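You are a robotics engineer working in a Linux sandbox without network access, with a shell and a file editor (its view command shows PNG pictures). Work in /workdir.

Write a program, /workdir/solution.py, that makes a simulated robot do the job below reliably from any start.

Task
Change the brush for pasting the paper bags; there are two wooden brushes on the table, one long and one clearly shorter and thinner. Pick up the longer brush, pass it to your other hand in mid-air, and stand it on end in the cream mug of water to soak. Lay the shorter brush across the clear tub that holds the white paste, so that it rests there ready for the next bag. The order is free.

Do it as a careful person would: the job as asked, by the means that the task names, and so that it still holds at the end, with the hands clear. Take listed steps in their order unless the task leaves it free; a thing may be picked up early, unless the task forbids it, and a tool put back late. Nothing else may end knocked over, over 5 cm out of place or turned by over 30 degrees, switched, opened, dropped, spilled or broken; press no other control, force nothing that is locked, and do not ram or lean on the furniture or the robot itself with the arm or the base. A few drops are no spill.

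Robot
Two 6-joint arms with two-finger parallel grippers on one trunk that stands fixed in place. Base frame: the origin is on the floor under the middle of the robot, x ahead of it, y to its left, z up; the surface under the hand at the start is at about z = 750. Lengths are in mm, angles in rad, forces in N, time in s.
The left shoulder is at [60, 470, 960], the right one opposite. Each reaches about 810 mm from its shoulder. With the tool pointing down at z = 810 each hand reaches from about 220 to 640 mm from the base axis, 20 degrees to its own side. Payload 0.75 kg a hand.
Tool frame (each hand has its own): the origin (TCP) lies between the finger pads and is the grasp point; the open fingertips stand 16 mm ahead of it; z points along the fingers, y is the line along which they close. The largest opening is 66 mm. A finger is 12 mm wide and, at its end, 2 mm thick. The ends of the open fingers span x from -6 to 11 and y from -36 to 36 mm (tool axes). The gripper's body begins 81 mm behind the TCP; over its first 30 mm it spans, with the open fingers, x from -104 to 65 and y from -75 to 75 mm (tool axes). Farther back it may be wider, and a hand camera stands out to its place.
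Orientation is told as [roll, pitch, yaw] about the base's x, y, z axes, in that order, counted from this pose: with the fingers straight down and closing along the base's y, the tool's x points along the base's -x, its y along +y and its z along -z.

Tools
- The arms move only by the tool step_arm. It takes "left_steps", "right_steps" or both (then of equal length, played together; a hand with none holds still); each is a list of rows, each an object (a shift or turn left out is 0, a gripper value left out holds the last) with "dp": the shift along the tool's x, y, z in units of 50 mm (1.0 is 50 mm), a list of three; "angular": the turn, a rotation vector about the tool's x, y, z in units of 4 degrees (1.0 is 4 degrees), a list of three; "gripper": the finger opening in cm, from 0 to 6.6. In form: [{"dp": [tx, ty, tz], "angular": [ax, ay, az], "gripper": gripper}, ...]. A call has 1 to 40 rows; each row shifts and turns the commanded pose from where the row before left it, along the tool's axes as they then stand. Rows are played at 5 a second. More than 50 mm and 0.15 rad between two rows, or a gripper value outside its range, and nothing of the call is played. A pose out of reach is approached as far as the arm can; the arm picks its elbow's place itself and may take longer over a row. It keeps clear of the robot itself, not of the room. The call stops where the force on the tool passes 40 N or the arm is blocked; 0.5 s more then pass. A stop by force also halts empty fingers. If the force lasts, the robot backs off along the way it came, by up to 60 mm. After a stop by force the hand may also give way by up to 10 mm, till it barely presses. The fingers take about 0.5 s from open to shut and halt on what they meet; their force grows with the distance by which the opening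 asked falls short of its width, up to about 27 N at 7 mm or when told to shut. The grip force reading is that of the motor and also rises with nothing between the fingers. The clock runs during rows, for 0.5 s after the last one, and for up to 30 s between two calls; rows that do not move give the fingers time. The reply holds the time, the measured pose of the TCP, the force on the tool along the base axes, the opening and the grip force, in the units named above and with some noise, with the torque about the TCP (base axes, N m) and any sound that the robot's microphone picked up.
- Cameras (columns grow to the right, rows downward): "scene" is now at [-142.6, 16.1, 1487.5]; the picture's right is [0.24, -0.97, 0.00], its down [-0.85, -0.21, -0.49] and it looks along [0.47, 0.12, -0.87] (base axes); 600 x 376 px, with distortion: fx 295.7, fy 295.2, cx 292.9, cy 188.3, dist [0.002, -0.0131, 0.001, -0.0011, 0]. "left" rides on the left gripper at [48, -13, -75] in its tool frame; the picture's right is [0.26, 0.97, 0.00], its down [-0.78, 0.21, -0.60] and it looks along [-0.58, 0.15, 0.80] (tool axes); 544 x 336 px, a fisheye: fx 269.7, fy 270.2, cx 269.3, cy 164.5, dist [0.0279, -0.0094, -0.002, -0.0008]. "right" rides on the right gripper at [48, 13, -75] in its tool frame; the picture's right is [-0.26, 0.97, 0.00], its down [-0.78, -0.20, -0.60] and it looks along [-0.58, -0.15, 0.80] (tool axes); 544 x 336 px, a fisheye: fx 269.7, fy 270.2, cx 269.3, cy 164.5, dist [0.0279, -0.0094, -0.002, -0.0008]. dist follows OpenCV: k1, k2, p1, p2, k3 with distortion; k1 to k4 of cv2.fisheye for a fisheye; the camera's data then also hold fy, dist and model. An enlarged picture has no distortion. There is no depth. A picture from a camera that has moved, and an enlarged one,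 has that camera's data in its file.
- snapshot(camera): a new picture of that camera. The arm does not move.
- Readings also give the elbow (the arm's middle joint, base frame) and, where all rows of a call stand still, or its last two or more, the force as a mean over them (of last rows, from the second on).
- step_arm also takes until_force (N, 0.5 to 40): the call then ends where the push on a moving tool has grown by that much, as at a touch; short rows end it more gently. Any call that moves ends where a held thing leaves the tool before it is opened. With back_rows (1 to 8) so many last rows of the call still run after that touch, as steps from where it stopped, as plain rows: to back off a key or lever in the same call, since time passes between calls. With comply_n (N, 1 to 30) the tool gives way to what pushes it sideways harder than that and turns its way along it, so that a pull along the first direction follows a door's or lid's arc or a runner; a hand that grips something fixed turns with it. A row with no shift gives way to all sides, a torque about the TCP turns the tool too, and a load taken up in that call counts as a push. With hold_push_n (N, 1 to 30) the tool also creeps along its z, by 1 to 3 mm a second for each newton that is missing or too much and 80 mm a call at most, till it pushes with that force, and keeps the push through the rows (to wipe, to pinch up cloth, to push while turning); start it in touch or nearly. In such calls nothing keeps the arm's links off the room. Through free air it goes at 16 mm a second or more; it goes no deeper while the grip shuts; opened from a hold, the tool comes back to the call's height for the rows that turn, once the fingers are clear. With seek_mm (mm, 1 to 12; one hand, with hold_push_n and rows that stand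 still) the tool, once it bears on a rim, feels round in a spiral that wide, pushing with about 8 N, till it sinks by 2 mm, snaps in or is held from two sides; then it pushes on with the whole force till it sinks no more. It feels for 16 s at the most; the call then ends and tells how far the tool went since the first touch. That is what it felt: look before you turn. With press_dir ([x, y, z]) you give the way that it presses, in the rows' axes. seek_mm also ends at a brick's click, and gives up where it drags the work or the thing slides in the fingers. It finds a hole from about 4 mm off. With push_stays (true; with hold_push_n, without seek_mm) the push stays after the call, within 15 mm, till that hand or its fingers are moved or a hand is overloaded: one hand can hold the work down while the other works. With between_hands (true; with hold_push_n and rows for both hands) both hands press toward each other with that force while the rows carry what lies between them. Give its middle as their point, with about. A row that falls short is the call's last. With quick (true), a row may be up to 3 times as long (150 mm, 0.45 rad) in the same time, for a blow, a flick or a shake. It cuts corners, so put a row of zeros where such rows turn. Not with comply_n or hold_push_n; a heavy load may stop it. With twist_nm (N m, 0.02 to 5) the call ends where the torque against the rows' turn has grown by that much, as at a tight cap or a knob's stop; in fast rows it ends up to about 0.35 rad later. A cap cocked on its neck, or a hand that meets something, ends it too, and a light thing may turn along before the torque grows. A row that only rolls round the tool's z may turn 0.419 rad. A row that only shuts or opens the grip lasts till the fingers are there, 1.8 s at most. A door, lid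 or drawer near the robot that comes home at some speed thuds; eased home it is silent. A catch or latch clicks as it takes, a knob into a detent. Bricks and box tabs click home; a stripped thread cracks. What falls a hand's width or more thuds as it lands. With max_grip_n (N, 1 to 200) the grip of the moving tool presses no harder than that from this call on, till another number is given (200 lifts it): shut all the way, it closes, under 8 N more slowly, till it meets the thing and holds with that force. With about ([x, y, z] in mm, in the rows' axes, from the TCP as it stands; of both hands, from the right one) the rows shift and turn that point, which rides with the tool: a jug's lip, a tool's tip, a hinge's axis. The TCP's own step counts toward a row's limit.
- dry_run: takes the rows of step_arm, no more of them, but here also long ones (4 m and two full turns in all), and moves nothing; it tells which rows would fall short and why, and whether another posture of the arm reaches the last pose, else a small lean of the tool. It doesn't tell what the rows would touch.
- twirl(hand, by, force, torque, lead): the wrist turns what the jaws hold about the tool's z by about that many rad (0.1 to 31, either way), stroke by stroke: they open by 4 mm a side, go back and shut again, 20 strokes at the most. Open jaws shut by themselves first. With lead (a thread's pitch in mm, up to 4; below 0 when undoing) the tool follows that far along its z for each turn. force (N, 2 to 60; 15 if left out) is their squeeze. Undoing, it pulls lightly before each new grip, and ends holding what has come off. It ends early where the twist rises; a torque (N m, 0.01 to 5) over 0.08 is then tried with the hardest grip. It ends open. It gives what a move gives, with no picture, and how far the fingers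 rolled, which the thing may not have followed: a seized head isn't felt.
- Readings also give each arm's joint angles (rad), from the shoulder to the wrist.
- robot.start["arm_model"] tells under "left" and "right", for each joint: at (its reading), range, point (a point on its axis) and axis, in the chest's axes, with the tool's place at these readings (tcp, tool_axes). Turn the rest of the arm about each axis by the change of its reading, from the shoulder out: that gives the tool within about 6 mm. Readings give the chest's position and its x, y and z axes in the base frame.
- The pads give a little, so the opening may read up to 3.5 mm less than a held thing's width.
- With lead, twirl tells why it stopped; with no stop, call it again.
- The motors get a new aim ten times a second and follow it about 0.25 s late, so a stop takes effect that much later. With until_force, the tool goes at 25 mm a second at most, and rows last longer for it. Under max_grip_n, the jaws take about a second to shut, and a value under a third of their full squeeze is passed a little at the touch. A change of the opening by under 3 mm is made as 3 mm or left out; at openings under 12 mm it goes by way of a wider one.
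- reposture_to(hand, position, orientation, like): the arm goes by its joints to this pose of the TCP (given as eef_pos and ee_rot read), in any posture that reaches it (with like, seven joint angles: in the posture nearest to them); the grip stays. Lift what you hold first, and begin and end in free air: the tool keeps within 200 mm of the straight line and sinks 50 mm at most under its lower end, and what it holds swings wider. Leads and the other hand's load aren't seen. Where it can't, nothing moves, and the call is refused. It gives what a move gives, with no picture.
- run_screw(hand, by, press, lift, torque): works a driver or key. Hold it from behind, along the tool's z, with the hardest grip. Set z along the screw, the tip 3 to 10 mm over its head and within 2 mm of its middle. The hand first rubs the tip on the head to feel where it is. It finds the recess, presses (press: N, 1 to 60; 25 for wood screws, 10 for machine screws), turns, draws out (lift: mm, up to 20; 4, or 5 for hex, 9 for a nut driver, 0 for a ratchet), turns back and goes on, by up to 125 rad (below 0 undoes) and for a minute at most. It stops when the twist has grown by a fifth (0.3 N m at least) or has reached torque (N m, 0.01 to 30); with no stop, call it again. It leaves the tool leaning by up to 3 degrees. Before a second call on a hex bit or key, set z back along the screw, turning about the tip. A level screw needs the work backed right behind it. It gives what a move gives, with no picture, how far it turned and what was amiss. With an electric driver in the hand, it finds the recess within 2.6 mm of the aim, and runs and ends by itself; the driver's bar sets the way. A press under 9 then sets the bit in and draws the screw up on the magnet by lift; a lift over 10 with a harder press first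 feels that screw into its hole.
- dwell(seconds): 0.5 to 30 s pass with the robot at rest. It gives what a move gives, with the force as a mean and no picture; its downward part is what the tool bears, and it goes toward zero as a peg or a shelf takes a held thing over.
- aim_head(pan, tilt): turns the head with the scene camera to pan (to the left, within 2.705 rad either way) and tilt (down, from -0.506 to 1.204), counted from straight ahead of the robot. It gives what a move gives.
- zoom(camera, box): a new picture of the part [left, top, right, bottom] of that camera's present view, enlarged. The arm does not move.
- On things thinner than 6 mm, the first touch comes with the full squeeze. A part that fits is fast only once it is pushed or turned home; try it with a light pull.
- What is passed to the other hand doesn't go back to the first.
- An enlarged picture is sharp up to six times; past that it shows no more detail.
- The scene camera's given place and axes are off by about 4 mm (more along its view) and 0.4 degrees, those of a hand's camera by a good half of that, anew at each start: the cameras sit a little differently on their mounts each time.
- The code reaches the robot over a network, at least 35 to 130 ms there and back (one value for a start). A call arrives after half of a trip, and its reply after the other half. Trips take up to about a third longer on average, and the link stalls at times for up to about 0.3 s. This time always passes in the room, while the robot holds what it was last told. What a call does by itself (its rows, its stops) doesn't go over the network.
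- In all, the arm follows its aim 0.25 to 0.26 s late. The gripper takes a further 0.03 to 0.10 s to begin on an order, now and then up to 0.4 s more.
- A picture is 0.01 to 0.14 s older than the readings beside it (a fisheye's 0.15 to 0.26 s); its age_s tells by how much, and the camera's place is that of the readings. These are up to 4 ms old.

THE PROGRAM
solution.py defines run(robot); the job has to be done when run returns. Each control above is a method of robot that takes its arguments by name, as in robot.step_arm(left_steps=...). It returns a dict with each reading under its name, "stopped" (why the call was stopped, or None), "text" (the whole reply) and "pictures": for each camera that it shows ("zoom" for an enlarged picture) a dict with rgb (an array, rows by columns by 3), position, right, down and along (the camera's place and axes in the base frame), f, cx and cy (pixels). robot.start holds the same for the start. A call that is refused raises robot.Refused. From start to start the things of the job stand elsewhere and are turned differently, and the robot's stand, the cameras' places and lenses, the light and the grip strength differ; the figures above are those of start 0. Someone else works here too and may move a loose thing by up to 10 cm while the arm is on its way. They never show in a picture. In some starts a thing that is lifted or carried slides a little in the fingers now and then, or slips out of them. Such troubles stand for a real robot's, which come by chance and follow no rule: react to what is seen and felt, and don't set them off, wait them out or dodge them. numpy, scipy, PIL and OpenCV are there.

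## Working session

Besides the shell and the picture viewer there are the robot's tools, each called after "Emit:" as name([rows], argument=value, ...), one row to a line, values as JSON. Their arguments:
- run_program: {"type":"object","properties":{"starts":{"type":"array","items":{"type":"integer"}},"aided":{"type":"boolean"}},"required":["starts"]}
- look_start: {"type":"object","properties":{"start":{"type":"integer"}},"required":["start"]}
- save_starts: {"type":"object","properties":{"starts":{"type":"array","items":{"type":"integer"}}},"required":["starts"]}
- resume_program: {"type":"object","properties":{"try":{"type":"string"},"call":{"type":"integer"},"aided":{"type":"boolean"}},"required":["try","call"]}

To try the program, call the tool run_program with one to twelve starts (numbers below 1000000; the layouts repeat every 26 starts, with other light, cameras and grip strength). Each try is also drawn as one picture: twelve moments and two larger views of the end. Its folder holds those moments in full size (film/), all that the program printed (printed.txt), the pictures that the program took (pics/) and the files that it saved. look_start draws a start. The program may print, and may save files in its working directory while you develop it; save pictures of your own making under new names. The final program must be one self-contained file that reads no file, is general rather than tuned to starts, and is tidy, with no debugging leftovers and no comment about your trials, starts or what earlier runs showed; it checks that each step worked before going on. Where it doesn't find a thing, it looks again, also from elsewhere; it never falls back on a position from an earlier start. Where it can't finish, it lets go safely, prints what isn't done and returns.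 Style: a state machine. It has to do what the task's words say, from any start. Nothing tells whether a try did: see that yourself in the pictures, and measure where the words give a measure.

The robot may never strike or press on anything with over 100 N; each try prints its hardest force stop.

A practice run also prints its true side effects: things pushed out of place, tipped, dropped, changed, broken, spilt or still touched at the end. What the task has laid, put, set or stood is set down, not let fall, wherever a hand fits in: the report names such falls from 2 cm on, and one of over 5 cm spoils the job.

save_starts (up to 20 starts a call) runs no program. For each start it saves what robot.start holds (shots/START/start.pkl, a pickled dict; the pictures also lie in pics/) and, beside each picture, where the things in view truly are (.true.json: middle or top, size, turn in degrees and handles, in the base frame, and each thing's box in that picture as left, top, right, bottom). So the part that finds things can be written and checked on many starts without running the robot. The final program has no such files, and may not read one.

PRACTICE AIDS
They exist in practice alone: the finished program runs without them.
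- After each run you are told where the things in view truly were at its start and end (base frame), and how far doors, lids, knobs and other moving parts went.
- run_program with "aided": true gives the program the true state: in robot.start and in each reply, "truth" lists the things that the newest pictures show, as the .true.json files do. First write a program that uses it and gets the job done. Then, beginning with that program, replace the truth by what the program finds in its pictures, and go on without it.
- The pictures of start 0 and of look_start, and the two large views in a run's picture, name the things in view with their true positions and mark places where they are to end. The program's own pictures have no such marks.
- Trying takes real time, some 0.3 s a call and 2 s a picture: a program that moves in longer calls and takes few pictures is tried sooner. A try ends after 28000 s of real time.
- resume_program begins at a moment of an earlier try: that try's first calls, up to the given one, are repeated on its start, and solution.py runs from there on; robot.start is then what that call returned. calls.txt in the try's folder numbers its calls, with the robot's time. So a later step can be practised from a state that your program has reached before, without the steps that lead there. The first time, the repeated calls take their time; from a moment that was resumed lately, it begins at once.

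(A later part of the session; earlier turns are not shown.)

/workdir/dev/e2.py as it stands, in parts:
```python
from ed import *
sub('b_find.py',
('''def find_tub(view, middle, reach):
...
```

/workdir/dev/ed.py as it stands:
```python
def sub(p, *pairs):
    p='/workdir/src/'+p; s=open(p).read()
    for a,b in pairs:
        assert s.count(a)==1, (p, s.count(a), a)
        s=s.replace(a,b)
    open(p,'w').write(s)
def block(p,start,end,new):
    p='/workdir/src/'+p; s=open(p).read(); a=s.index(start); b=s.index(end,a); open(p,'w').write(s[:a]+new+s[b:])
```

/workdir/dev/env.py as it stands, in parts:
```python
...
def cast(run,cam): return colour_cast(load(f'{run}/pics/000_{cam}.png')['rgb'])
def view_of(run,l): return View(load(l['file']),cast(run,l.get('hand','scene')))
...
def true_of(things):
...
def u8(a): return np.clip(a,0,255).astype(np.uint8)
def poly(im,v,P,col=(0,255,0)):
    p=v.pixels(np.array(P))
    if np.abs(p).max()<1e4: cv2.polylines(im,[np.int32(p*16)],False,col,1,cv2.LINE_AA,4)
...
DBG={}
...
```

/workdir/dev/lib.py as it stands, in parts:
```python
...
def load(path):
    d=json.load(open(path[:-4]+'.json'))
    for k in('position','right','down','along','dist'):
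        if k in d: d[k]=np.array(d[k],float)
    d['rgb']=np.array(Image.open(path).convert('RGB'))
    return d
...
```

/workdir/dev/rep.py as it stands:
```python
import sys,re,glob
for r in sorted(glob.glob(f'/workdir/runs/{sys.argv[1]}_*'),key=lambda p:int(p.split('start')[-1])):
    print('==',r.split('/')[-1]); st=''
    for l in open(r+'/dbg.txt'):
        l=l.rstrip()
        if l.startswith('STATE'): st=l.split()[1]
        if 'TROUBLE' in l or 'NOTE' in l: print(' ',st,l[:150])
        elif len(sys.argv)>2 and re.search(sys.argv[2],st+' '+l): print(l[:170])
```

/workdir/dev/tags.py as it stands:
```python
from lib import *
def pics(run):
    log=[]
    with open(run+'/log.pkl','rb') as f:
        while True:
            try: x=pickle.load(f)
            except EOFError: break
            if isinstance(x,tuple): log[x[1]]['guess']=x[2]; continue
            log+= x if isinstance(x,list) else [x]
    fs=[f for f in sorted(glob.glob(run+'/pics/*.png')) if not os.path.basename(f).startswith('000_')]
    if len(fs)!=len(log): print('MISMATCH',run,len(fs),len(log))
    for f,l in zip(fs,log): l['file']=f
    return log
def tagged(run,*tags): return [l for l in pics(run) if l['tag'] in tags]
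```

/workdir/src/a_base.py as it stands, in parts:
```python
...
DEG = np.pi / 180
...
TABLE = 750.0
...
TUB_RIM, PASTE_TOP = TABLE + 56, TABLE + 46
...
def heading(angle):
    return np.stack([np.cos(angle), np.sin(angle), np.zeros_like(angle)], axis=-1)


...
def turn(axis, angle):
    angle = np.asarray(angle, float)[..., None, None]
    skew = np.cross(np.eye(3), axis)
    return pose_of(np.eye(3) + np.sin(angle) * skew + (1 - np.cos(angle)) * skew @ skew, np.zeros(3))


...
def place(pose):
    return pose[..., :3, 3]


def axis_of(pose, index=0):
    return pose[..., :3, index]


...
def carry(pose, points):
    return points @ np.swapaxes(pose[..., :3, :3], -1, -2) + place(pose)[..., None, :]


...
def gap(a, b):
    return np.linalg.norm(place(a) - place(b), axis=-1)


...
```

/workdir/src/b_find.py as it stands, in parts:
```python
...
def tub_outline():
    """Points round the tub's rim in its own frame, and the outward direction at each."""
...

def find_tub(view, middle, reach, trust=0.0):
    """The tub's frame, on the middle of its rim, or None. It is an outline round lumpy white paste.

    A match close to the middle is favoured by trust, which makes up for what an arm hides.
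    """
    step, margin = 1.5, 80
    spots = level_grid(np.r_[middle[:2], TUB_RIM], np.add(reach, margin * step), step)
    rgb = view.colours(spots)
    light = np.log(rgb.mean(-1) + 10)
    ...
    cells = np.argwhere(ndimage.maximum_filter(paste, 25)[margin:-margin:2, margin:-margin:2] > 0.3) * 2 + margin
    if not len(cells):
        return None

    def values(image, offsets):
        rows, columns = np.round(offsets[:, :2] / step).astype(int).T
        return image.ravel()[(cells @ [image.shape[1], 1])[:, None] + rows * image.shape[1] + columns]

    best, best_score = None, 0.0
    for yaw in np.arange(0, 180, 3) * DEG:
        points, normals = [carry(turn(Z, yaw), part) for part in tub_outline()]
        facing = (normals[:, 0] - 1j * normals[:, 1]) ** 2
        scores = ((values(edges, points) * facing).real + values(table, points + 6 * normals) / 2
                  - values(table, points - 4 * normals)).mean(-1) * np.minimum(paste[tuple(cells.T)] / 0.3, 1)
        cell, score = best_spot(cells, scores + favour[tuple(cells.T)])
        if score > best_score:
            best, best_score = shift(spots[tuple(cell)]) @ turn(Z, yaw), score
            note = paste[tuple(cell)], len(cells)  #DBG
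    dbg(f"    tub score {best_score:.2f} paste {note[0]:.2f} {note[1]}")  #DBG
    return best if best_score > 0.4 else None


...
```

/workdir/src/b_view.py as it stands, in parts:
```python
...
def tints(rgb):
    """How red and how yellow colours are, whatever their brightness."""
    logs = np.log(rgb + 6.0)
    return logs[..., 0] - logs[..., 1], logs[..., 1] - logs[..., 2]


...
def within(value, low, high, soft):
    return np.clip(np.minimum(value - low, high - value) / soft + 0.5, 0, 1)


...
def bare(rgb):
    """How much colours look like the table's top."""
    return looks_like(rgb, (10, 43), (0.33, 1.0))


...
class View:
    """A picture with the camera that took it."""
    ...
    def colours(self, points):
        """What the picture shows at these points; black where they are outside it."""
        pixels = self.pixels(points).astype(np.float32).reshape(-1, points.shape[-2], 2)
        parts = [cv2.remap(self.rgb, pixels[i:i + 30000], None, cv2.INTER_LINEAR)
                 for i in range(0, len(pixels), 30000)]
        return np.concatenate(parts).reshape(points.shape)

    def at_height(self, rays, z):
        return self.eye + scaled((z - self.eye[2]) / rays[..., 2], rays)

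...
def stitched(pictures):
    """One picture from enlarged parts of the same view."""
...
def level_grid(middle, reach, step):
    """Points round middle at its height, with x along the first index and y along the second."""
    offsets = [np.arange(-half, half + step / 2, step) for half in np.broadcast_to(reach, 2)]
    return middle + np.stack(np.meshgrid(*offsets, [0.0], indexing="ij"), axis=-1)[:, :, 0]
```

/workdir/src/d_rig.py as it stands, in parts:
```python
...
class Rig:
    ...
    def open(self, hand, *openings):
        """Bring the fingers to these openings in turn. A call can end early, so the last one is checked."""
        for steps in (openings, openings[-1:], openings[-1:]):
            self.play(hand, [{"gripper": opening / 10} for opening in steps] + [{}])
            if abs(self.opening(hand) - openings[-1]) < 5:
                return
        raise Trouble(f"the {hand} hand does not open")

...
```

```bash
cd /workdir && python3 dev/rep.py 028 'STATE|plan|narrow mid' | cut -c1-150 | grep -v survey; grep -n -A45 "STATE put_down" runs/028_start128/dbg.txt | cut -c1-150; python3 dev/touch.py | grep ^028
```

```text
== 028_start81
  narrow mid[238.  188.4 755. ] yaw137.0 el0.0 TRUE [239.0, 183.0, 755.0] yaw138.0 el1 foot749.0
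STATE pick_long t5 cpu5
  plan left cost 1.1+0.9 s 45 z [-0.1 -0.  -1. ]
STATE pass_on t28 cpu7
  plan cost 3.5 s 51
STATE stand_long t61 cpu8
  plan cost 2.6 s 112
  narrow mid[237.9 188.8 755. ] yaw137.4 el0.0 TRUE [239.0, 183.0, 755.0] yaw138.0 el1 foot749.0
STATE pick_narrow t109 cpu14
  plan left cost 2.4+1.6 s 135 z [-0.2  0.1 -1. ]
STATE lay_narrow t136 cpu16
  plan cost 1.5 s 135 grip [-124.5   -0.   -34.5] [0.9 0.  0.4]
  narrow mid[281.6 355.9 809.7] yaw-128.2 el1.3 TRUE [279.0, 347.0, 810.0] yaw-128.0 el0 foot805.0
== 028_start86
  narrow mid[ 240.6 -110.6  755. ] yaw-95.0 el0.0 TRUE [239.0, -112.0, 755.0] yaw-95.0 el1 foot749.0
STATE pick_long t6 cpu3
  plan left cost 1.4+0.0 s 45 z [ 0.3 -0.2 -0.9]
STATE pass_on t26 cpu5
  plan cost 2.6 s 47
STATE stand_long t52 cpu5
  plan cost 1.3 s 100
  narrow mid[ 240.3 -110.8  755. ] yaw-94.6 el0.0 TRUE [239.0, -112.0, 755.0] yaw-95.0 el1 foot749.0
STATE pick_narrow t89 cpu10
  plan left cost 3.5+1.7 s 105 z [-0.2 -0.2 -1. ]
STATE lay_narrow t116 cpu11
  plan cost 1.6 s 108 grip [102.8  -0.  -18.5] [-1.   0.   0.3]
  narrow mid[418.   60.7 811. ] yaw9.6 el0.0 TRUE [419.0, 64.0, 810.0] yaw10.0 el0 foot805.0
== 028_start102
  narrow mid[465.2 -27.5 755. ] yaw57.0 el0.0 TRUE [463.0, -25.0, 755.0] yaw58.0 el1 foot749.0
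STATE pick_long t6 cpu4
  plan left cost 2.2+0.3 s 45 z [ 0.5 -0.2 -0.8]
STATE pass_on t27 cpu5
  plan cost 3.0 s 49
STATE stand_long t54 cpu6
  plan cost 1.4 s 105
  narrow mid[464.3 -27.1 755. ] yaw57.7 el0.0 TRUE [463.0, -25.0, 755.0] yaw58.0 el1 foot749.0
STATE pick_narrow t95 cpu12
  plan left cost 4.0+6.5 s 135 z [ 0.1 -0.4 -0.9]
STATE lay_narrow t119 cpu13
  plan cost 6.3 s 138 grip [127.4   0.   70.4] [-0.9 -0.  -0.4]
  narrow mid[657.2 183.5 809.7] yaw178.4 el1.2 TRUE [647.0, 184.0, 810.0] yaw178.0 el0 foot805.0
== 028_start128
  narrow mid[465.4 -21.4 755. ] yaw57.0 el0.0 TRUE [463.0, -25.0, 755.0] yaw58.0 el1 foot749.0
STATE pick_long t7 cpu4
  plan left cost 2.1+0.5 s 45 z [ 0.5 -0.2 -0.8]
STATE pass_on t28 cpu5
  plan cost 3.1 s 50
STATE stand_long t56 cpu6
  plan cost 1.4 s 115
  narrow mid[464.7 -20.6 755. ] yaw57.7 el0.0 TRUE [463.0, -25.0, 755.0] yaw58.0 el1 foot749.0
STATE pick_narrow t101 cpu11
  plan left cost 3.9+7.6 s 145 z [ 0.1 -0.4 -0.9]
  pick_narrow   TROUBLE the left hand's camera does not find the narrow brush
STATE recover t114 cpu12
  narrow mid[512.6 -98.8 755. ] yaw40.7 el0.0 TRUE [510.0, -103.0, 755.0] yaw41.0 el1 foot748.0
STATE pick_narrow t120 cpu15
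  plan right cost 1.6+11.0 s 135 z [ 0.2  0.2 -1. ]
STATE lay_narrow t144 cpu16
  plan cost inf s 142 grip [138.1   0.  -22.3] [-1.  -0.   0.2]
STATE put_down t144 cpu16
  plan cost 7.8 mid[437.7   8.2 754.1] yaw90.0 el0.0
  narrow mid[441.   14.1 755. ] yaw87.4 el0.0 TRUE [439.0, 11.0, 755.0] yaw87.0 el1 foot749.0
STATE pick_narrow t173 cpu20
  plan left cost 1.6+5.4 s 135 z [-0.  -0.3 -1. ]
STATE lay_narrow t201 cpu21
  plan cost 3.6 s 143 grip [130.2   0.   64.9] [-0.9 -0.  -0.4]
  narrow mid[662.5 193.3 811. ] yaw175.6 el0.0 TRUE [652.0, 186.0, 810.0] yaw175.0 el1 foot804.0
== 028_start154
  narrow mid[472.7 -25.2 755. ] yaw57.7 el0.0 TRUE [463.0, -25.0, 755.0] yaw58.0 el1 foot749.0
STATE pick_long t6 cpu7
  pick_long   TROUBLE no hand can take the long brush as it lies
STATE recover t6 cpu8
  narrow mid[473.4 -26.1 755. ] yaw57.0 el0.0 TRUE [463.0, -25.0, 755.0] yaw58.0 el1 foot749.0
STATE pick_long t6 cpu14
  plan left cost 2.4+0.5 s 45 z [ 0.5 -0.2 -0.8]
STATE pass_on t37 cpu15
  plan cost 3.1 s 51
STATE stand_long t64 cpu16
  plan cost 1.4 s 110
  narrow mid[472.6 -24.4 755. ] yaw58.0 el0.0 TRUE [463.0, -25.0, 755.0] yaw58.0 el1 foot749.0
STATE pick_narrow t106 cpu24
  plan left cost 4.3+7.4 s 135 z [ 0.1 -0.4 -0.9]
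STATE lay_narrow t133 cpu25
  plan cost 9.4 s 139 grip [130.2   0.   59.8] [-0.9 -0.  -0.3]
  narrow mid[616. 164. 811.] yaw41.7 el0.0 TRUE [608.0, 163.0, 810.0] yaw41.0 el1 foot804.0
== 028_start180
  narrow mid[449.2 -25.3 755. ] yaw57.0 el0.0 TRUE [463.0, -25.0, 755.0] yaw58.0 el1 foot749.0
STATE pick_long t6 cpu4
  plan left cost 1.9+0.2 s 45 z [ 0.4 -0.2 -0.9]
STATE pass_on t28 cpu5
  plan cost 3.0 s 44
STATE stand_long t56 cpu6
  plan cost 1.3 s 117
  narrow mid[448.9 -24.1 755. ] yaw57.7 el0.0 TRUE [463.0, -25.0, 755.0] yaw58.0 el1 foot749.0
STATE pick_narrow t114 cpu11
  plan left cost 3.2+5.6 s 135 z [ 0.1 -0.4 -0.9]
STATE lay_narrow t138 cpu12
  plan cost 4.3 s 139 grip [130.9   0.   61.9] [-0.9 -0.  -0.3]
  narrow mid[605.2 190.8 809.7] yaw-171.4 el1.3 TRUE [614.0, 189.0, 810.0] yaw-171.0 el2 foot802.0
160:STATE put_down t144 cpu16
161-      t149 r n22 p[ 337.3 -472.6 1084.5] q[ -2 -16 103   2  92  -2] F[13  1  4] w8.7 g24.9 
162-    pic#29 zoom
163-  plan cost 7.8 mid[437.7   8.2 754.1] yaw90.0 el0.0
164-      t156 r n25 p[421.3   3.6 826.3] q[ 53  46  66  -2  51 -36] F[-11 -16   2] w8.7 g24.3 
165-      t158 r n6 p[429.2  17.5 792.3] q[ 53  52  61  -2  49 -38] F[-14 -18   4] w8.7 g24.8 
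166-      t160 r n6 p[434.4  25.3 769.7] q[ 53  56  58  -1  48 -38] F[-14 -18   7] w8.7 g25.0 
167-      t161 r n4 p[435.6  27.  769.9] q[ 53  56  57  -1  48 -38] F[-10 -13   8] w8.7 g24.6 
168-      t163 r n4 p[436.3  27.7 769.7] q[ 53  56  58  -1  47 -38] F[-6 -7 10] w8.7 g24.3 
169-      t166 r n6 p[439.2  27.3 771.8] q[ 53  56  57  -1  47 -38] F[4 3 1] w25.5 g0.1 
170-      t168 r n10 p[416.2   0.8 810.5] q[ 53  47  66  -1  51 -38] F[15 18 -7] w25.8 g0.0 
171-STATE survey t168 cpu17
172-      t173 r n19 p[ 340.  -474.3 1083.1] q[ -2 -15 102   2  93  -2] F[14  0  5] w25.8 g0.0 
173-    pic#30 zoom
174-    pic#31 zoom
175-    pic#32 zoom
176-    pic#33 zoom
177-    mug share 0.95 ring 0.92
178-    tub score 0.77 paste 0.85 26511
179-    standing score 1.00 towards 282 veer 0 lean 34
180-    handle 0 narrow brush n58 whole[1 1] tufts[1. 0.] misfit 44.0 bias -0.20 mid[438.2 -48.8 755. ] yaw-92.6 el0.0
181-    handle 0 narrow brush n58 whole[1 1] tufts[0. 1.] misfit 2.7 bias -0.33 mid[441.   14.1 755. ] yaw87.4 el0.0
182-  mug [661.6 -71.1 845. ] 13 TRUE [639.0, -74.0, 797.0] yaw169.0 foot750.0
183-  tub [633.6 170.4 806. ] 99 TRUE [629.0, 163.0, 778.0] yaw-81.0 foot750.0
184-  long mid[ 674.9 -133.7  898.4] yaw102.0 el-56.0 TRUE [664.0, -143.0, 903.0] yaw101.0 el57 foot755.0
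185-  narrow mid[441.   14.1 755. ] yaw87.4 el0.0 TRUE [439.0, 11.0, 755.0] yaw87.0 el1 foot749.0
186-STATE pick_narrow t173 cpu20
187-  plan left cost 1.6+5.4 s 135 z [-0.  -0.3 -1. ]
188-      t180 l n2 p[ 337.1  474.  1085.2] q[  2 -16 102  -2  93   2] F[ 2 -1 -2] w37.8 g0.1 
189-      t184 l n18 p[442.9  56.4 845.4] q[ -44   43   67  -12   62 -126] F[-15  16   3] w37.8 g0.0 
190-      t186 l n5 p[444.9  41.7 830.4] q[ -44   46   64  -13   60 -126] F[-10  10   4] w37.8 g0.1 
191-    pic#34 left
192-    measure n32 whole[0 1] misfit 3.9 bias 0.13 d [-6.7 -3.3 -0.5] a [-0.1 -4.2]
193-  standoff 65.0 error [3.2 6.1 2.4] moved [-3.6 -6.5  0.5]
194-      t188 l n6 p[436.   29.8 791.3] q[ -46   50   64  -13   57 -127] F[-16  17   4] w37.8 g0.1 
195-      t189 l n4 p[438.2  26.5 793.1] q[ -46   51   62  -13   57 -127] F[-20  18   2] w37.8 g0.0 
196-    pic#35 left
197-    measure n34 whole[0 1] misfit 3.6 bias 0.16 d [-3.8 -0.3 -4.2] a [ 0.3 -3.2]
198-  standoff 28.0 error [-0.4  0.3 -4.7] moved [-3.9 -7.1  4.9]
199-      t190 l n2 p[439.1  25.6 792.4] q[ -46   51   62  -13   57 -127] F[ 6 -6  3] w25.8 g0.0 
200-      t192 l n6 p[437.3  22.8 766.4] q[ -46   54   61  -13   55 -127] F[-12  14   6] w25.8 g0.2 
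201-      t194 l n4 p[438.5  21.4 766.5] q[ -46   54   61  -13   55 -127] F[-19  22   8] w25.2 g0.1 
202-      t195 l n4 p[439.   20.8 766.1] q[ -46   54   60  -13   55 -127] F[-13  14   9] w25.5 g0.1 
203-      t197 l n4 p[439.3  20.7 766. ] q[ -46   55   60  -13   56 -127] F[-15  18  12] w24.9 g0.0 
204-    pic#36 left
205-    measure n32 whole[0 1] misfit 6.8 bias 0.14 d [-3.1 -0.2  0. ] a [ 0.7 -2.1]
028_start102   -0.1 roll -20 w8.5 19/F4 1/F8 1/F12
028_start128    1.7 roll  -1 w8.7 27/F4 1/F8 1/F10
028_start128    4.9 roll   0 w8.7 26/F3 -0/F6 -0/F8 -1/F9 -1/F12
028_start154     3. roll -20 w8.5 20/F5 1/F6 1/F9 1/F11
028_start180    0.9 roll -16 w8.4 22/F2 1/F7 0/F10
028_start81   -17. roll  -6 w8.4 15/F4 -2/F5 -3/F11
028_start86   -0.8 roll  -8 w7.8 19/F2 -0/F4 -1/F7 -1/F9 -1/F12
```

```bash
cd /workdir && sed -n 14,60p runs/028_start154/dbg.txt | cut -c1-150
```

```text
    handle 1 narrow brush n59 whole[1 1] tufts[0.2 1. ] misfit 3.5 bias -0.27 mid[472.7 -25.2 755. ] yaw57.7 el0.0
  mug [668.1 -75.1 845. ] 12 TRUE [639.0, -74.0, 797.0] yaw169.0 foot750.0
  tub [479.1 283.6 806. ] 3 TRUE [629.0, 164.0, 778.0] yaw-81.0 foot750.0
  long mid[680.1 173.5 759.8] yaw65.1 el1.6 TRUE [614.0, 163.0, 811.0] yaw64.0 el1 foot805.0
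  narrow mid[472.7 -25.2 755. ] yaw57.7 el0.0 TRUE [463.0, -25.0, 755.0] yaw58.0 el1 foot749.0
STATE pick_long t6 cpu7
  TROUBLE no hand can take the long brush as it lies
STATE recover t6 cpu8
STATE survey t6 cpu8
    pic#4 zoom
    pic#5 zoom
    pic#6 zoom
    pic#7 zoom
    mug share 0.97 ring 1.00
    tub score 0.71 paste 0.59 52182
    standing score 0.00 towards 0 veer 0 lean 34
    handle 0 long brush n97 whole[1 1] tufts[1. 0.] misfit 42.0 bias 0.21 mid[597.6 108.8 811. ] yaw-116.2 el0.0
    handle 0 long brush n97 whole[1 1] tufts[0. 1.] misfit 7.0 bias -0.06 mid[624.6 163.5 811. ] yaw63.8 el0.0
    handle 1 narrow brush n59 whole[1 1] tufts[1.  0.1] misfit 35.8 bias -0.23 mid[439.1 -78.9 755. ] yaw-123.0 el0.0
    handle 1 narrow brush n59 whole[1 1] tufts[0.1 1. ] misfit 3.3 bias -0.29 mid[473.4 -26.1 755. ] yaw57.0 el0.0
  mug [668.2 -75.2 845. ] 12 TRUE [639.0, -74.0, 797.0] yaw169.0 foot750.0
  tub [638.1 166.6 806. ] 99 TRUE [629.0, 164.0, 778.0] yaw-81.0 foot750.0
  long mid[624.6 163.5 811. ] yaw63.8 el0.0 TRUE [614.0, 163.0, 811.0] yaw64.0 el1 foot805.0
  narrow mid[473.4 -26.1 755. ] yaw57.0 el0.0 TRUE [463.0, -25.0, 755.0] yaw58.0 el1 foot749.0
STATE pick_long t6 cpu14
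  plan left cost 2.4+0.5 s 45 z [ 0.5 -0.2 -0.8]
      t24 l n2 p[ 341.8  469.5 1075.7] q[ -1 -14 102   1  93   0] F[6 0 1] w38.1 g0.1 
      t28 l n17 p[532.   75.3 880.6] q[ -43   39   72   16   40 -116] F[-15  15   2] w38.1 g0.1 
      t30 l n5 p[539.9  63.6 862. ] q[ -43   43   69   15   39 -116] F[-17  15   3] w38.1 g0.1 
    pic#8 left
    measure n96 whole[0 1] misfit 10.9 bias 0.25 d [ -5.3  -4.2 -10. ] a [-0.6  1.7]
  standoff 65.0 error [  3.7   4.3 -10. ] moved [-10.3  -0.9   6.2]
      t32 l n5 p[548.2  54.1 837.2] q[ -43   47   65   14   38 -116] F[-15  13   3] w38.1 g0.1 
    pic#9 left
    measure n101 whole[0 1] misfit 10.8 bias 0.07 d [-4.9 -0.2 -1.3] a [-0.1 -0.1]
  standoff 28.0 error [-1.1  1.2 -1.5] moved [-11.1  -0.5   7.3]
      t33 l n5 p[560.2  49.1 813.7] q[ -43   52   60   13   38 -115] F[-20  17   4] w38.1 g0.0 
    pic#10 left
    measure n83 whole[0 0] misfit 12.8 bias -0.02 d [-1.6 -0.8  2.2] a [ 0.2 -1.5]
  standoff 0 error [-0.3  0.6  1.8] moved [-10.7  -0.6   5.1]
      t35 l n2 p[561.2  48.3 814. ] q[ -43   52   60   13   38 -116] F[-19  18   2] w6.3 g33.0 
      t37 l n11 p[543.9  59.6 881.5] q[ -43   43   63   12   45 -114] F[ 21 -18  -5] w5.9 g33.1 
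STATE pass_on t37 cpu15
  plan cost 3.1 s 51
      t42 l n16 p[446.3  -3.  928.8] q[-41  36  72 -45  49 -16] F[ 20 -17  -3] w5.9 g33.3 
    pic#11 zoom
    measure n76 whole[0 1] misfit 7.3 bias 0.02 d [ 5.3 -1.2 -1.4] a [1.3 3.8]
```

```bash
cd /workdir && sed -n 1,14p runs/028_start154/dbg.txt | cut -c1-150; cd dev && cat > tubfalse.py <<'E'
from env import *
from PIL import Image
run='/workdir/runs/028_start154'
P=pics(run); v=View(stitched([load(l['file']) for l in P[0:4]]),cast(run,'scene'))
middle, reach = v.at_height(v.axes[2], TABLE) + 90 * heading(0.), (320, 520)
tub=find_tub(v,middle,reach); print(place(tub))
im=u8(v.rgb).copy(); pts=carry(tub,tub_outline()[0]); poly(im,v,np.vstack([pts,pts[:1]]))
Image.fromarray(im).save('o.png')
E
python3 tubfalse.py; cd ..; grep -h -B0 "tub score" runs/02[5-8]_*/dbg.txt | awk '{print $3}' | sort | uniq -c | tr '\n' ' '
```

```text
STATE survey t0 cpu1
      t3 l n11 p[ 343.9  470.5 1075.9] q[  0 -14 102   1  93   0] F[14  1  7] w65.9 g0.0 
      t6 r n13 p[ 341.8 -471.1 1075.3] q[ -1 -14 102   1  92  -1] F[14  1  5] w65.9 g0.2 
    pic#0 zoom
    pic#1 zoom
    pic#2 zoom
    pic#3 zoom
    mug share 0.99 ring 1.00
    tub score 0.71 paste 0.32 51482
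    standing score 0.00 towards 0 veer 0 lean 34
    handle 0 long brush n97 whole[1 1] tufts[1. 0.] misfit 47.5 bias 0.38 mid[652.5 117.2 759.7] yaw-114.1 el-2.4
    handle 0 long brush n97 whole[1 1] tufts[0. 1.] misfit 16.3 bias 0.15 mid[680.1 173.5 759.8] yaw65.1 el1.6
    handle 1 narrow brush n59 whole[1 1] tufts[1.  0.2] misfit 34.8 bias -0.19 mid[439.  -78.5 755. ] yaw-122.3 el0.0
    handle 1 narrow brush n59 whole[1 1] tufts[0.2 1. ] misfit 3.5 bias -0.27 mid[472.7 -25.2 755. ] yaw57.7 el0.0
    tub score 0.71 paste 0.32 51482
[479.1 283.6 806. ]
    163        1 0.66       1 0.67       2 0.68       4 0.69       2 0.70       3 0.71       2 0.72       1 0.73       2 0.75       4 0.76      10 0.77       4 0.78       7 0.79       8 0.80       9 0.81       6 0.82       6 0.83       6 0.84       8 0.85       3 0.86       9 0.87       6 0.88       4 0.89       8 0.90       9 0.91       4 0.92       3 0.93       4 0.94       4 0.95       3 0.96       1 0.98       1 0.99       1 1.00       3 1.01       1 1.02       1 1.03       2 1.04       1 1.05       1 1.06       3 1.08       4 1.09       1 1.13       1 1.15 
```

View /workdir/dev/o.png

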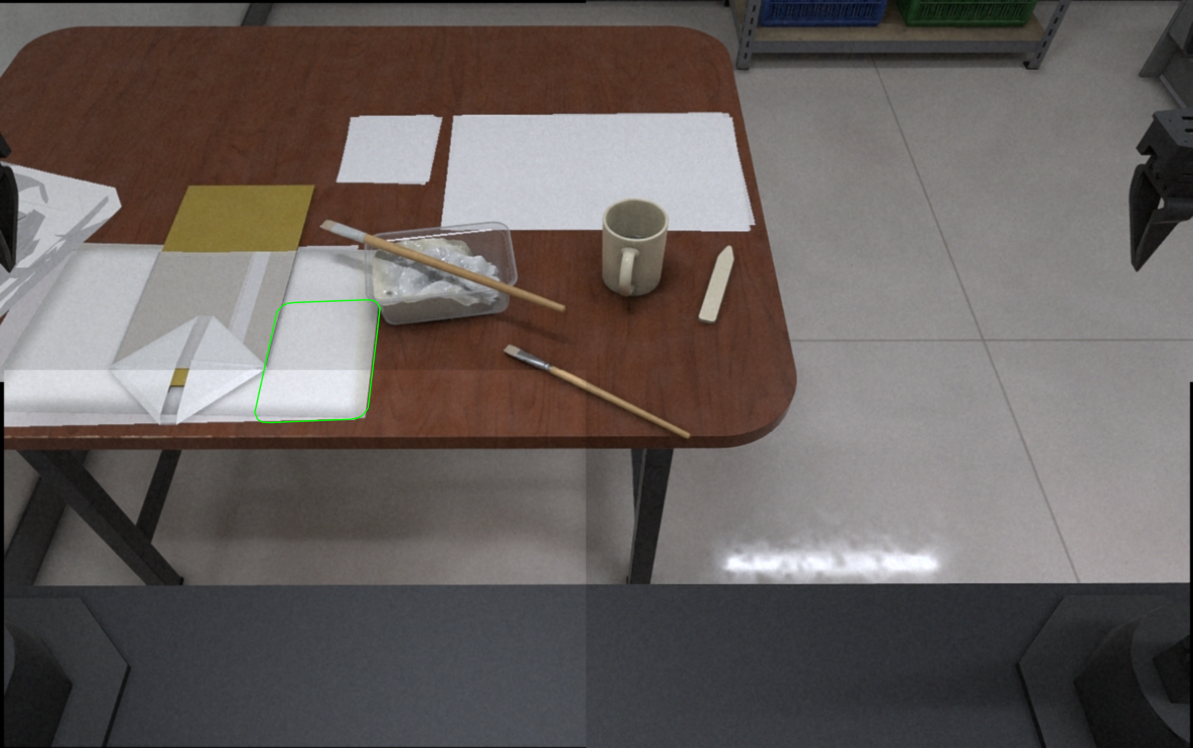

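```bash
cd /workdir/dev && nproc && free -g | head -2 && cat > surveys.py <<'E'
from env import *
def surveys(first=9):
    out=[]
    for run in sorted(glob.glob('/workdir/runs/0*_start*')):
        if int(run.split('/')[-1][:3])<first or not os.path.exists(run+'/log.pkl'): continue
        try: P=pics(run)
        except Exception as e: continue
        i=0
        while i+3<len(P):
            g=P[i:i+4]
            if all(l.get('tag')=='survey' and l.get('cam')=='zoom' and 'file' in l for l in g):
                T=true_of(sum([l['truth'] for l in g],[]))
                if 'tub' in T: out.append((run,[l['file'] for l in g],T,bool(g[0].get('held'))))
                i+=4
            else: i+=1
    return out
if __name__=='__main__':
    S=surveys(); pickle.dump(S,open('surveys.pkl','wb')); print(len(S), len({s[0].split('start')[-1] for s in S}))
E
python3 surveys.py | tail -3
```

```text
2
               total        used        free      shared  buff/cache   available
Mem:               3           0           3           0           0           3
MISMATCH /workdir/runs/009_start19 8 0
MISMATCH /workdir/runs/009_start24 64 0
359 50
```

```bash
cd /workdir/dev && cat > tubcands.py <<'E'
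from env import *
from multiprocessing import Pool
def one(s):
    run,files,T,held=s
    view=View(stitched([load(f) for f in files]),cast(run,'scene'))
    pan=np.arctan2(view.axes[2][1],view.axes[2][0])
    middle, reach = view.at_height(view.axes[2], TABLE) + 90 * heading(pan), (320, 520)
    step, margin = 1.5, 80
    spots = level_grid(np.r_[middle[:2], TUB_RIM], np.add(reach, margin * step), step)
    rgb = view.colours(spots)
    light = np.log(rgb.mean(-1) + 10)
    slope = sum(part * ndimage.gaussian_filter(light, 0.8, order) for part, order in ((1, (1, 0)), (1j, (0, 1))))
    edges = ndimage.gaussian_filter(slope ** 2 / (np.abs(slope) ** 2 + 0.02 ** 2), 1.0)
    table = bare(rgb)
    pale = ndimage.minimum_filter(within(np.hypot(*tints(rgb)), -1, 0.15, 0.05) * (rgb[..., 1] > 60), 5)
    cells = np.argwhere(ndimage.uniform_filter(pale,50)[margin:-margin:2, margin:-margin:2] > 0.3) * 2 + margin
    def values(image, offsets):
        rows, columns = np.round(offsets[:, :2] / step).astype(int).T
        return image.ravel()[(cells @ [image.shape[1], 1])[:, None] + rows * image.shape[1] + columns]
    best=np.zeros(len(cells)); by=np.zeros(len(cells))
    for yaw in np.arange(0, 180, 3) * DEG:
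        points, normals = [carry(turn(Z, yaw), part) for part in tub_outline()]
        facing = (normals[:, 0] - 1j * normals[:, 1]) ** 2
        sc = ((values(edges, points) * facing).real + values(table, points + 6 * normals) / 2 - values(table, points - 4 * normals)).mean(-1)
        by[sc>best]=yaw; best=np.maximum(best,sc)
    P=spots[tuple(cells.T)]; out=[]
    for k in range(14):
        i=np.argmax(best); r,c=cells[i]
        if best[i]<0.3: break
        out.append((best[i],P[i],by[i],np.linalg.norm((P[i]-place(T['tub']))[:2]),u8(rgb[r-78:r+79,c-78:c+79])))
        best[np.linalg.norm(P-P[i],axis=1)<22]=0
    return run,files[0],out
if __name__=='__main__':
    S=pickle.load(open('surveys.pkl','rb')); seen={}; 
    for s in S:
        k=s[0].split('start')[-1]; seen.setdefault(k,{}).setdefault(s[0],[]).append(s)
    sel=[]
    for k,v in seen.items():
        l=list(v.values())[-1]; sel+=[l[0],l[-1]] if len(l)>1 else l
    print(len(sel))
    with Pool(2) as P: R=P.map(one,sel)
    pickle.dump(R,open('tubcands.pkl','wb'))
E
OMP_NUM_THREADS=1 timeout 570 python3 tubcands.py
```

```text
100
```

```bash
cd /workdir/dev && cat > tubfeat.py <<'E'
from env import *
from PIL import Image
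R=pickle.load(open('tubcands.pkl','rb'))
def feats(p,yaw):
    rgb=p.astype(np.float32); light=np.log(rgb.mean(-1)+10); c=78; f={}
    pale = ndimage.minimum_filter(within(np.hypot(*tints(rgb)), -1, 0.15, 0.05) * (rgb[..., 1] > 60), 5)
    box=lambda a,n=50: ndimage.uniform_filter(a,n)[c,c]
    for sg,th in((0.8,.006),(0.8,.012),(1.5,.004),(1.5,.006),(1.5,.01),(2.2,.004),(2.2,.007)):
        s=ndimage.gaussian_gradient_magnitude(light,sg); f[f'g{sg}_{th}']=box(pale*within(s,th,np.inf,th))
    for sg,th in((1.2,.002),(1.2,.004),(2,.001),(2,.002)):
        s=np.abs(ndimage.gaussian_laplace(light-light.mean(),sg)); f[f'l{sg}_{th}']=box(pale*within(s,th,np.inf,th))
    for sg,big in((1.2,2.5),(1.2,4)):
      g=sum(part * ndimage.gaussian_filter(light, sg, order) for part, order in ((1, (1, 0)), (1j, (0, 1))))*pale
      lam=np.sqrt(np.maximum(ndimage.gaussian_filter(np.abs(g)**2,big)-np.abs(ndimage.gaussian_filter(g**2,big)),0)/2)
      for th in (.003,.005): f[f'c{big}_{th}']=box(within(lam,th,np.inf,th))
    return f
rows=[]
for n,(run,f0,C) in enumerate(R):
    if not any(c[3]<25 for c in C): print('no true',run,[ (round(c[0],2),round(c[3])) for c in C])
    first=True
    for sc,P,yaw,d,p in C:
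        if d<25 and first: t=1; first=False
        elif d>45: t=0
        else: continue
        rows.append((n,t,sc,d,feats(p,yaw),p))
pickle.dump(rows,open('tubrows.pkl','wb'))
T=[r for r in rows if r[1]]; F=[r for r in rows if not r[1] and r[2]>0.45]
print(len(T),len(F),'score true',np.percentile([r[2] for r in T],[0,5,50]).round(2).tolist(),'false',np.percentile([r[2] for r in F],[50,95,100]).round(2).tolist())
for k in T[0][4]:
    print(k,np.percentile([r[4][k] for r in T],[0,5,50]).round(2).tolist(),np.percentile([r[4][k] for r in F],[50,90,98,100]).round(2).tolist())
E
python3 tubfeat.py
```

```text
100 1199 score true [0.66, 0.69, 0.84] false [0.61, 0.69, 0.79]
g0.8_0.006 [0.46, 0.59, 0.64] [0.05, 0.34, 0.67, 0.78]
g0.8_0.012 [0.4, 0.51, 0.57] [0.01, 0.17, 0.46, 0.65]
g1.5_0.004 [0.52, 0.6, 0.66] [0.05, 0.37, 0.77, 0.85]
g1.5_0.006 [0.48, 0.58, 0.64] [0.01, 0.27, 0.64, 0.74]
g1.5_0.01 [0.42, 0.52, 0.57] [0.0, 0.18, 0.47, 0.68]
g2.2_0.004 [0.53, 0.6, 0.66] [0.01, 0.37, 0.75, 0.84]
g2.2_0.007 [0.47, 0.55, 0.61] [0.0, 0.24, 0.57, 0.72]
l1.2_0.002 [0.52, 0.56, 0.61] [0.21, 0.48, 0.65, 0.78]
l1.2_0.004 [0.46, 0.5, 0.55] [0.06, 0.21, 0.48, 0.65]
l2_0.001 [0.57, 0.58, 0.63] [0.14, 0.4, 0.69, 0.74]
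l2_0.002 [0.52, 0.53, 0.57] [0.04, 0.24, 0.53, 0.67]
c2.5_0.003 [0.79, 0.83, 0.88] [0.0, 0.14, 0.54, 0.97]
c2.5_0.005 [0.65, 0.74, 0.82] [0.0, 0.07, 0.37, 0.91]
c4_0.003 [0.97, 0.97, 1.0] [0.0, 0.21, 0.63, 1.0]
c4_0.005 [0.86, 0.89, 0.96] [0.0, 0.12, 0.47, 1.0]
```

```bash
cd /workdir/dev && cat > tubm.py <<'E'
import pickle,numpy as np
from PIL import Image
rows=pickle.load(open('tubrows.pkl','rb'))
def margins(g):
    out=[]
    for n in range(100):
        t=[r[2]*g(r[4]) for r in rows if r[0]==n and r[1]]; f=[r[2]*g(r[4]) for r in rows if r[0]==n and not r[1]]
        out.append((t[0],max(f)))
    return np.array(out)
for name,g in (('old',lambda f:min(f['g0.8_0.006']/.3,1)),('g.5',lambda f:min(f['g0.8_0.012']/.45,1)),('c4',lambda f:min(f['c4_0.005']/.85,1)),('c25',lambda f:min(f['c2.5_0.005']/.7,1)),('c25b',lambda f:min(f['c2.5_0.003']/.8,1))):
    m=margins(g); print(name,np.sort(m[:,0]-m[:,1])[:6].round(2),'min true',m[:,0].min().round(2),'false',np.sort(m[:,1])[-5:].round(2))
g=lambda f:min(f['c4_0.005']/.85,1)
F=sorted([r for r in rows if not r[1]],key=lambda r:-r[2]*g(r[4]))[:16]; T=sorted([r for r in rows if r[1]],key=lambda r:r[2]*g(r[4]))[:8]
print([(round(r[2],2),round(r[4]['c4_0.005'],2),round(r[3])) for r in F])
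im=np.vstack([np.hstack([r[5] for r in x]) for x in (F[:8],F[8:],T)]); Image.fromarray(im).save('o.png')
E
python3 tubm.py
```

```text
old [-0.01  0.03  0.05  0.07  0.07  0.11] min true 0.66 false [0.67 0.7  0.7  0.71 0.72]
g.5 [0.03 0.14 0.17 0.18 0.19 0.19] min true 0.66 false [0.63 0.64 0.64 0.67 0.72]
c4 [0.19 0.2  0.28 0.29 0.3  0.37] min true 0.66 false [0.49 0.52 0.53 0.57 0.58]
c25 [0.19 0.2  0.29 0.29 0.3  0.37] min true 0.66 false [0.49 0.52 0.53 0.57 0.58]
c25b [0.16 0.19 0.2  0.22 0.24 0.29] min true 0.66 false [0.53 0.54 0.57 0.57 0.58]
[(np.float64(0.58), np.float32(0.94), 55), (np.float64(0.57), np.float32(0.96), 50), (np.float64(0.53), np.float32(0.95), 51), (np.float64(0.52), np.float32(1.0), 55), (np.float64(0.72), np.float32(0.58), 85), (np.float64(0.45), np.float32(0.92), 62), (np.float64(0.44), np.float32(0.92), 60), (np.float64(0.43), np.float32(0.93), 64), (np.float64(0.63), np.float32(0.56), 86), (np.float64(0.67), np.float32(0.5), 81), (np.float64(0.64), np.float32(0.52), 88), (np.float64(0.6), np.float32(0.54), 83), (np.float64(0.61), np.float32(0.53), 91), (np.float64(0.57), np.float32(0.55), 87), (np.float64(0.61), np.float32(0.51), 93), (np.float64(0.38), np.float32(0.81), 75)]
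```

View /workdir/dev/o.png

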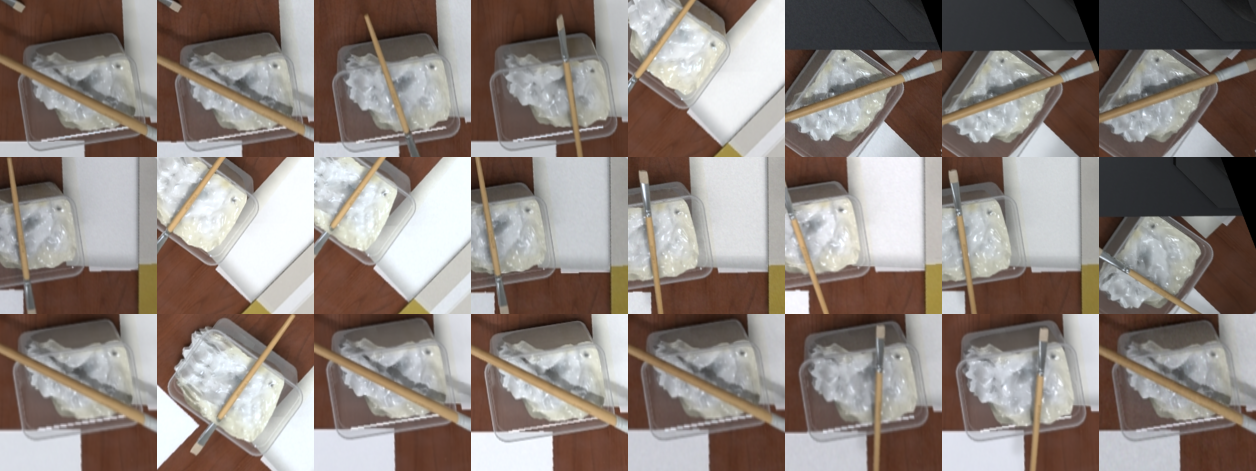

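```bash
cd /workdir/dev && python3 - <<'E'
from ed import *
block('b_find.py','def find_tub(','''    def values(image, offsets):''','''def gradient(image, blur):
    """As complex numbers, so that their squares tell an edge's direction without its sign."""
    return ndimage.gaussian_filter(image, blur, (1, 0)) + 1j * ndimage.gaussian_filter(image, blur, (0, 1))


def lumpy_white(rgb, light):
    """Where pale things are shaded in all directions, as paste is and the edges of paper are not."""
    pale = ndimage.minimum_filter(within(np.hypot(*tints(rgb)), -1, 0.15, 0.05) * (rgb[..., 1] > 60), 5)
    squares = (pale * gradient(light, 1.2)) ** 2
    undirected = ndimage.gaussian_filter(np.abs(squares), 4) - np.abs(ndimage.gaussian_filter(squares, 4))
    return within(np.sqrt(np.maximum(undirected, 0)), 0.007, np.inf, 0.007)


def find_tub(view, middle, reach, trust=0.0):
    """The tub's frame, on the middle of its rim, or None. It is an outline round lumpy white paste.

    A match close to the middle is favoured by trust, which makes up for what an arm hides.
    """
    step, margin = 1.5, 80
    spots = level_grid(np.r_[middle[:2], TUB_RIM], np.add(reach, margin * step), step)
    rgb = view.colours(spots)
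    light, table = np.log(rgb.mean(-1) + 10), bare(rgb)
    squares = gradient(light, 0.8) ** 2
    edges = ndimage.gaussian_filter(squares / (np.abs(squares) + 0.02 ** 2), 1.0)
    favour = trust * (np.linalg.norm((spots - middle)[..., :2], axis=-1) < 15)
    paste = np.where(favour > 0, 1.0, np.minimum(ndimage.uniform_filter(lumpy_white(rgb, light), 50) / 0.85, 1))
    cells = np.argwhere(paste[margin:-margin:2, margin:-margin:2] > 0.4) * 2 + margin
    if not len(cells):
        return None

''')
sub('b_find.py',("np.minimum(paste[tuple(cells.T)] / 0.3, 1)","paste[tuple(cells.T)]"),
 ("    best, best_score = None, 0.0\n","    best, best_score = None, 0.0\n    note = 0, 0  #DBG\n"))
E
cat > tuball.py <<'E'
from env import *
from multiprocessing import Pool
LAST=[]
def dbg(*a): LAST.append(' '.join(map(str,a)))
import env; env.dbg=dbg
def one(s):
    run,files,T,held=s
    view=View(stitched([load(f) for f in files]),cast(run,'scene'))
    pan=np.arctan2(view.axes[2][1],view.axes[2][0])
    middle, reach = view.at_height(view.axes[2], TABLE) + 90 * heading(pan), (320, 520)
    t=time.time(); tub=find_tub(view,middle,reach); t=time.time()-t
    if tub is None: return run,files[0],999,99,LAST[-1] if LAST else '',t
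    return run,files[0],gap(tub,T['tub']),np.degrees(np.arcsin(abs(np.cross(axis_of(tub),axis_of(T['tub']))[2]))),LAST[-1],t
if __name__=='__main__':
    S=pickle.load(open('surveys.pkl','rb'))
    with Pool(2) as P: R=P.map(one,S)
    print(len(R),'err',np.percentile([r[2] for r in R],[50,95,100]).round(1).tolist(),'yaw',np.percentile([r[3] for r in R],[50,95,100]).round(1).tolist(),'t',np.mean([r[5] for r in R]))
    for r in sorted(R,key=lambda r:float(r[4].split()[2]) if r[4] else 0)[:8]+sorted(R,key=lambda r:-r[2])[:5]: print(r[1][13:],round(r[2]),round(r[3]),r[4])
E
OMP_NUM_THREADS=1 timeout 570 python3 tuball.py
```

```text
359 err [5.3, 999.0, 999.0] yaw [0.0, 99.0, 99.0] t 0.568651077142997
/012_start1/pics/551_zoom.png 999 99     tub score 0.10 paste 0.40 917
/012_start1/pics/531_zoom.png 999 99     tub score 0.12 paste 0.40 836
/012_start1/pics/172_zoom.png 999 99     tub score 0.14 paste 0.43 1021
/012_start1/pics/301_zoom.png 999 99     tub score 0.14 paste 0.43 853
/012_start1/pics/343_zoom.png 999 99     tub score 0.14 paste 0.45 848
/012_start1/pics/082_zoom.png 999 99     tub score 0.15 paste 0.44 950
/012_start1/pics/128_zoom.png 999 99     tub score 0.15 paste 0.44 961
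/012_start1/pics/194_zoom.png 999 99     tub score 0.15 paste 0.45 1095
/012_start1/pics/082_zoom.png 999 99     tub score 0.15 paste 0.44 950
/012_start1/pics/106_zoom.png 999 99     tub score 0.17 paste 0.42 1107
/012_start1/pics/128_zoom.png 999 99     tub score 0.15 paste 0.44 961
/012_start1/pics/150_zoom.png 999 99     tub score 0.17 paste 0.43 1492
/012_start1/pics/172_zoom.png 999 99     tub score 0.14 paste 0.43 1021
```

```bash
cd /workdir/dev && sed -i 's/^    print(len(R),/    pickle.dump(R,open("tuball.pkl","wb")); print(len(R),/' tuball.py && OMP_NUM_THREADS=1 timeout 570 python3 tuball.py >/dev/null; python3 - <<'E'
import pickle,collections,numpy as np
R=pickle.load(open('/workdir/dev/tuball.pkl','rb'))
print(collections.Counter(r[0][14:] for r in R if r[2]>25))
G=[r for r in R if r[2]<=25]
for r in sorted(G,key=lambda r:float(r[4].split()[2]))[:8]+sorted(G,key=lambda r:-r[2])[:5]+[r for r in R if r[2]>25 and '012_start1/' not in r[1]]: print(r[1][13:],round(r[2]),round(r[3]),r[4])
E
```

```text
Counter({'012_start1': 23, '019_start24': 1})
/023_start50/pics/005_zoom.png 11 0     tub score 0.66 paste 1.00 8729
/012_start9/pics/128_zoom.png 6 3     tub score 0.67 paste 1.00 6873
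/024_start61/pics/117_zoom.png 7 0     tub score 0.67 paste 1.00 6280
/020_start43/pics/105_zoom.png 6 3     tub score 0.68 paste 0.89 7041
/027_start76/pics/005_zoom.png 4 0     tub score 0.68 paste 1.00 8628
/028_start128/pics/005_zoom.png 11 0     tub score 0.68 paste 1.00 8473
/027_start102/pics/005_zoom.png 2 0     tub score 0.69 paste 1.00 9037
/028_start102/pics/005_zoom.png 2 0     tub score 0.69 paste 1.00 9069
/028_start180/pics/005_zoom.png 19 0     tub score 0.78 paste 1.00 8277
/028_start180/pics/130_zoom.png 19 0     tub score 0.81 paste 1.00 6783
/028_start180/pics/086_zoom.png 18 0     tub score 0.88 paste 1.00 6914
/020_start37/pics/005_zoom.png 17 0     tub score 0.87 paste 1.00 7611
/020_start37/pics/080_zoom.png 17 0     tub score 0.96 paste 1.00 7085
/019_start24/pics/175_zoom.png 999 99     tub score 0.35 paste 0.94 7073
```

```bash
cd /workdir/dev && cat > tubclose.py <<'E'
from env import *
import re
LAST=[]
def dbg(*a): LAST.append(' '.join(map(str,a)))
import env; env.dbg=dbg
R=[]
for run in sorted(glob.glob('/workdir/runs/02[4-8]_start*')):
    tubs=re.findall(r'^  tub \[(.*?)\]',open(run+'/dbg.txt').read(),re.M)
    if not tubs: continue
    mid=np.array([float(x) for x in tubs[-1].split()])
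    for l in tagged(run,'lay_narrow'):
        if l['cam']!='zoom': continue
        t=find_tub(view_of(run,l),mid,100,trust=0.18)
        R.append((l['file'][14:],999 if t is None else np.linalg.norm(place(t)-mid),LAST[-1]))
print(len(R))
for r in sorted(R,key=lambda r:-r[1])[:5]+sorted(R,key=lambda r:float(r[2].split()[2]))[:5]: print(*r)
E
python3 tubclose.py
```

```text
70
024_start61/pics/111_zoom.png 13.601470508735444     tub score 0.68 paste 1.00 2087
024_start60/pics/105_zoom.png 8.06225774829855     tub score 0.69 paste 1.00 1081
025_start52/pics/100_zoom.png 8.06225774829855     tub score 0.82 paste 1.00 2647
025_start52/pics/106_zoom.png 8.06225774829855     tub score 0.76 paste 1.00 1800
027_start81/pics/099_zoom.png 8.06225774829855     tub score 1.06 paste 1.00 3020
024_start53/pics/107_zoom.png 4.47213595499958     tub score 0.61 paste 1.00 1501
026_start62/pics/120_zoom.png 2.23606797749979     tub score 0.66 paste 1.00 1714
024_start61/pics/111_zoom.png 13.601470508735444     tub score 0.68 paste 1.00 2087
027_start86/pics/108_zoom.png 6.4031242374328485     tub score 0.68 paste 1.00 2138
024_start60/pics/105_zoom.png 8.06225774829855     tub score 0.69 paste 1.00 1081
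```

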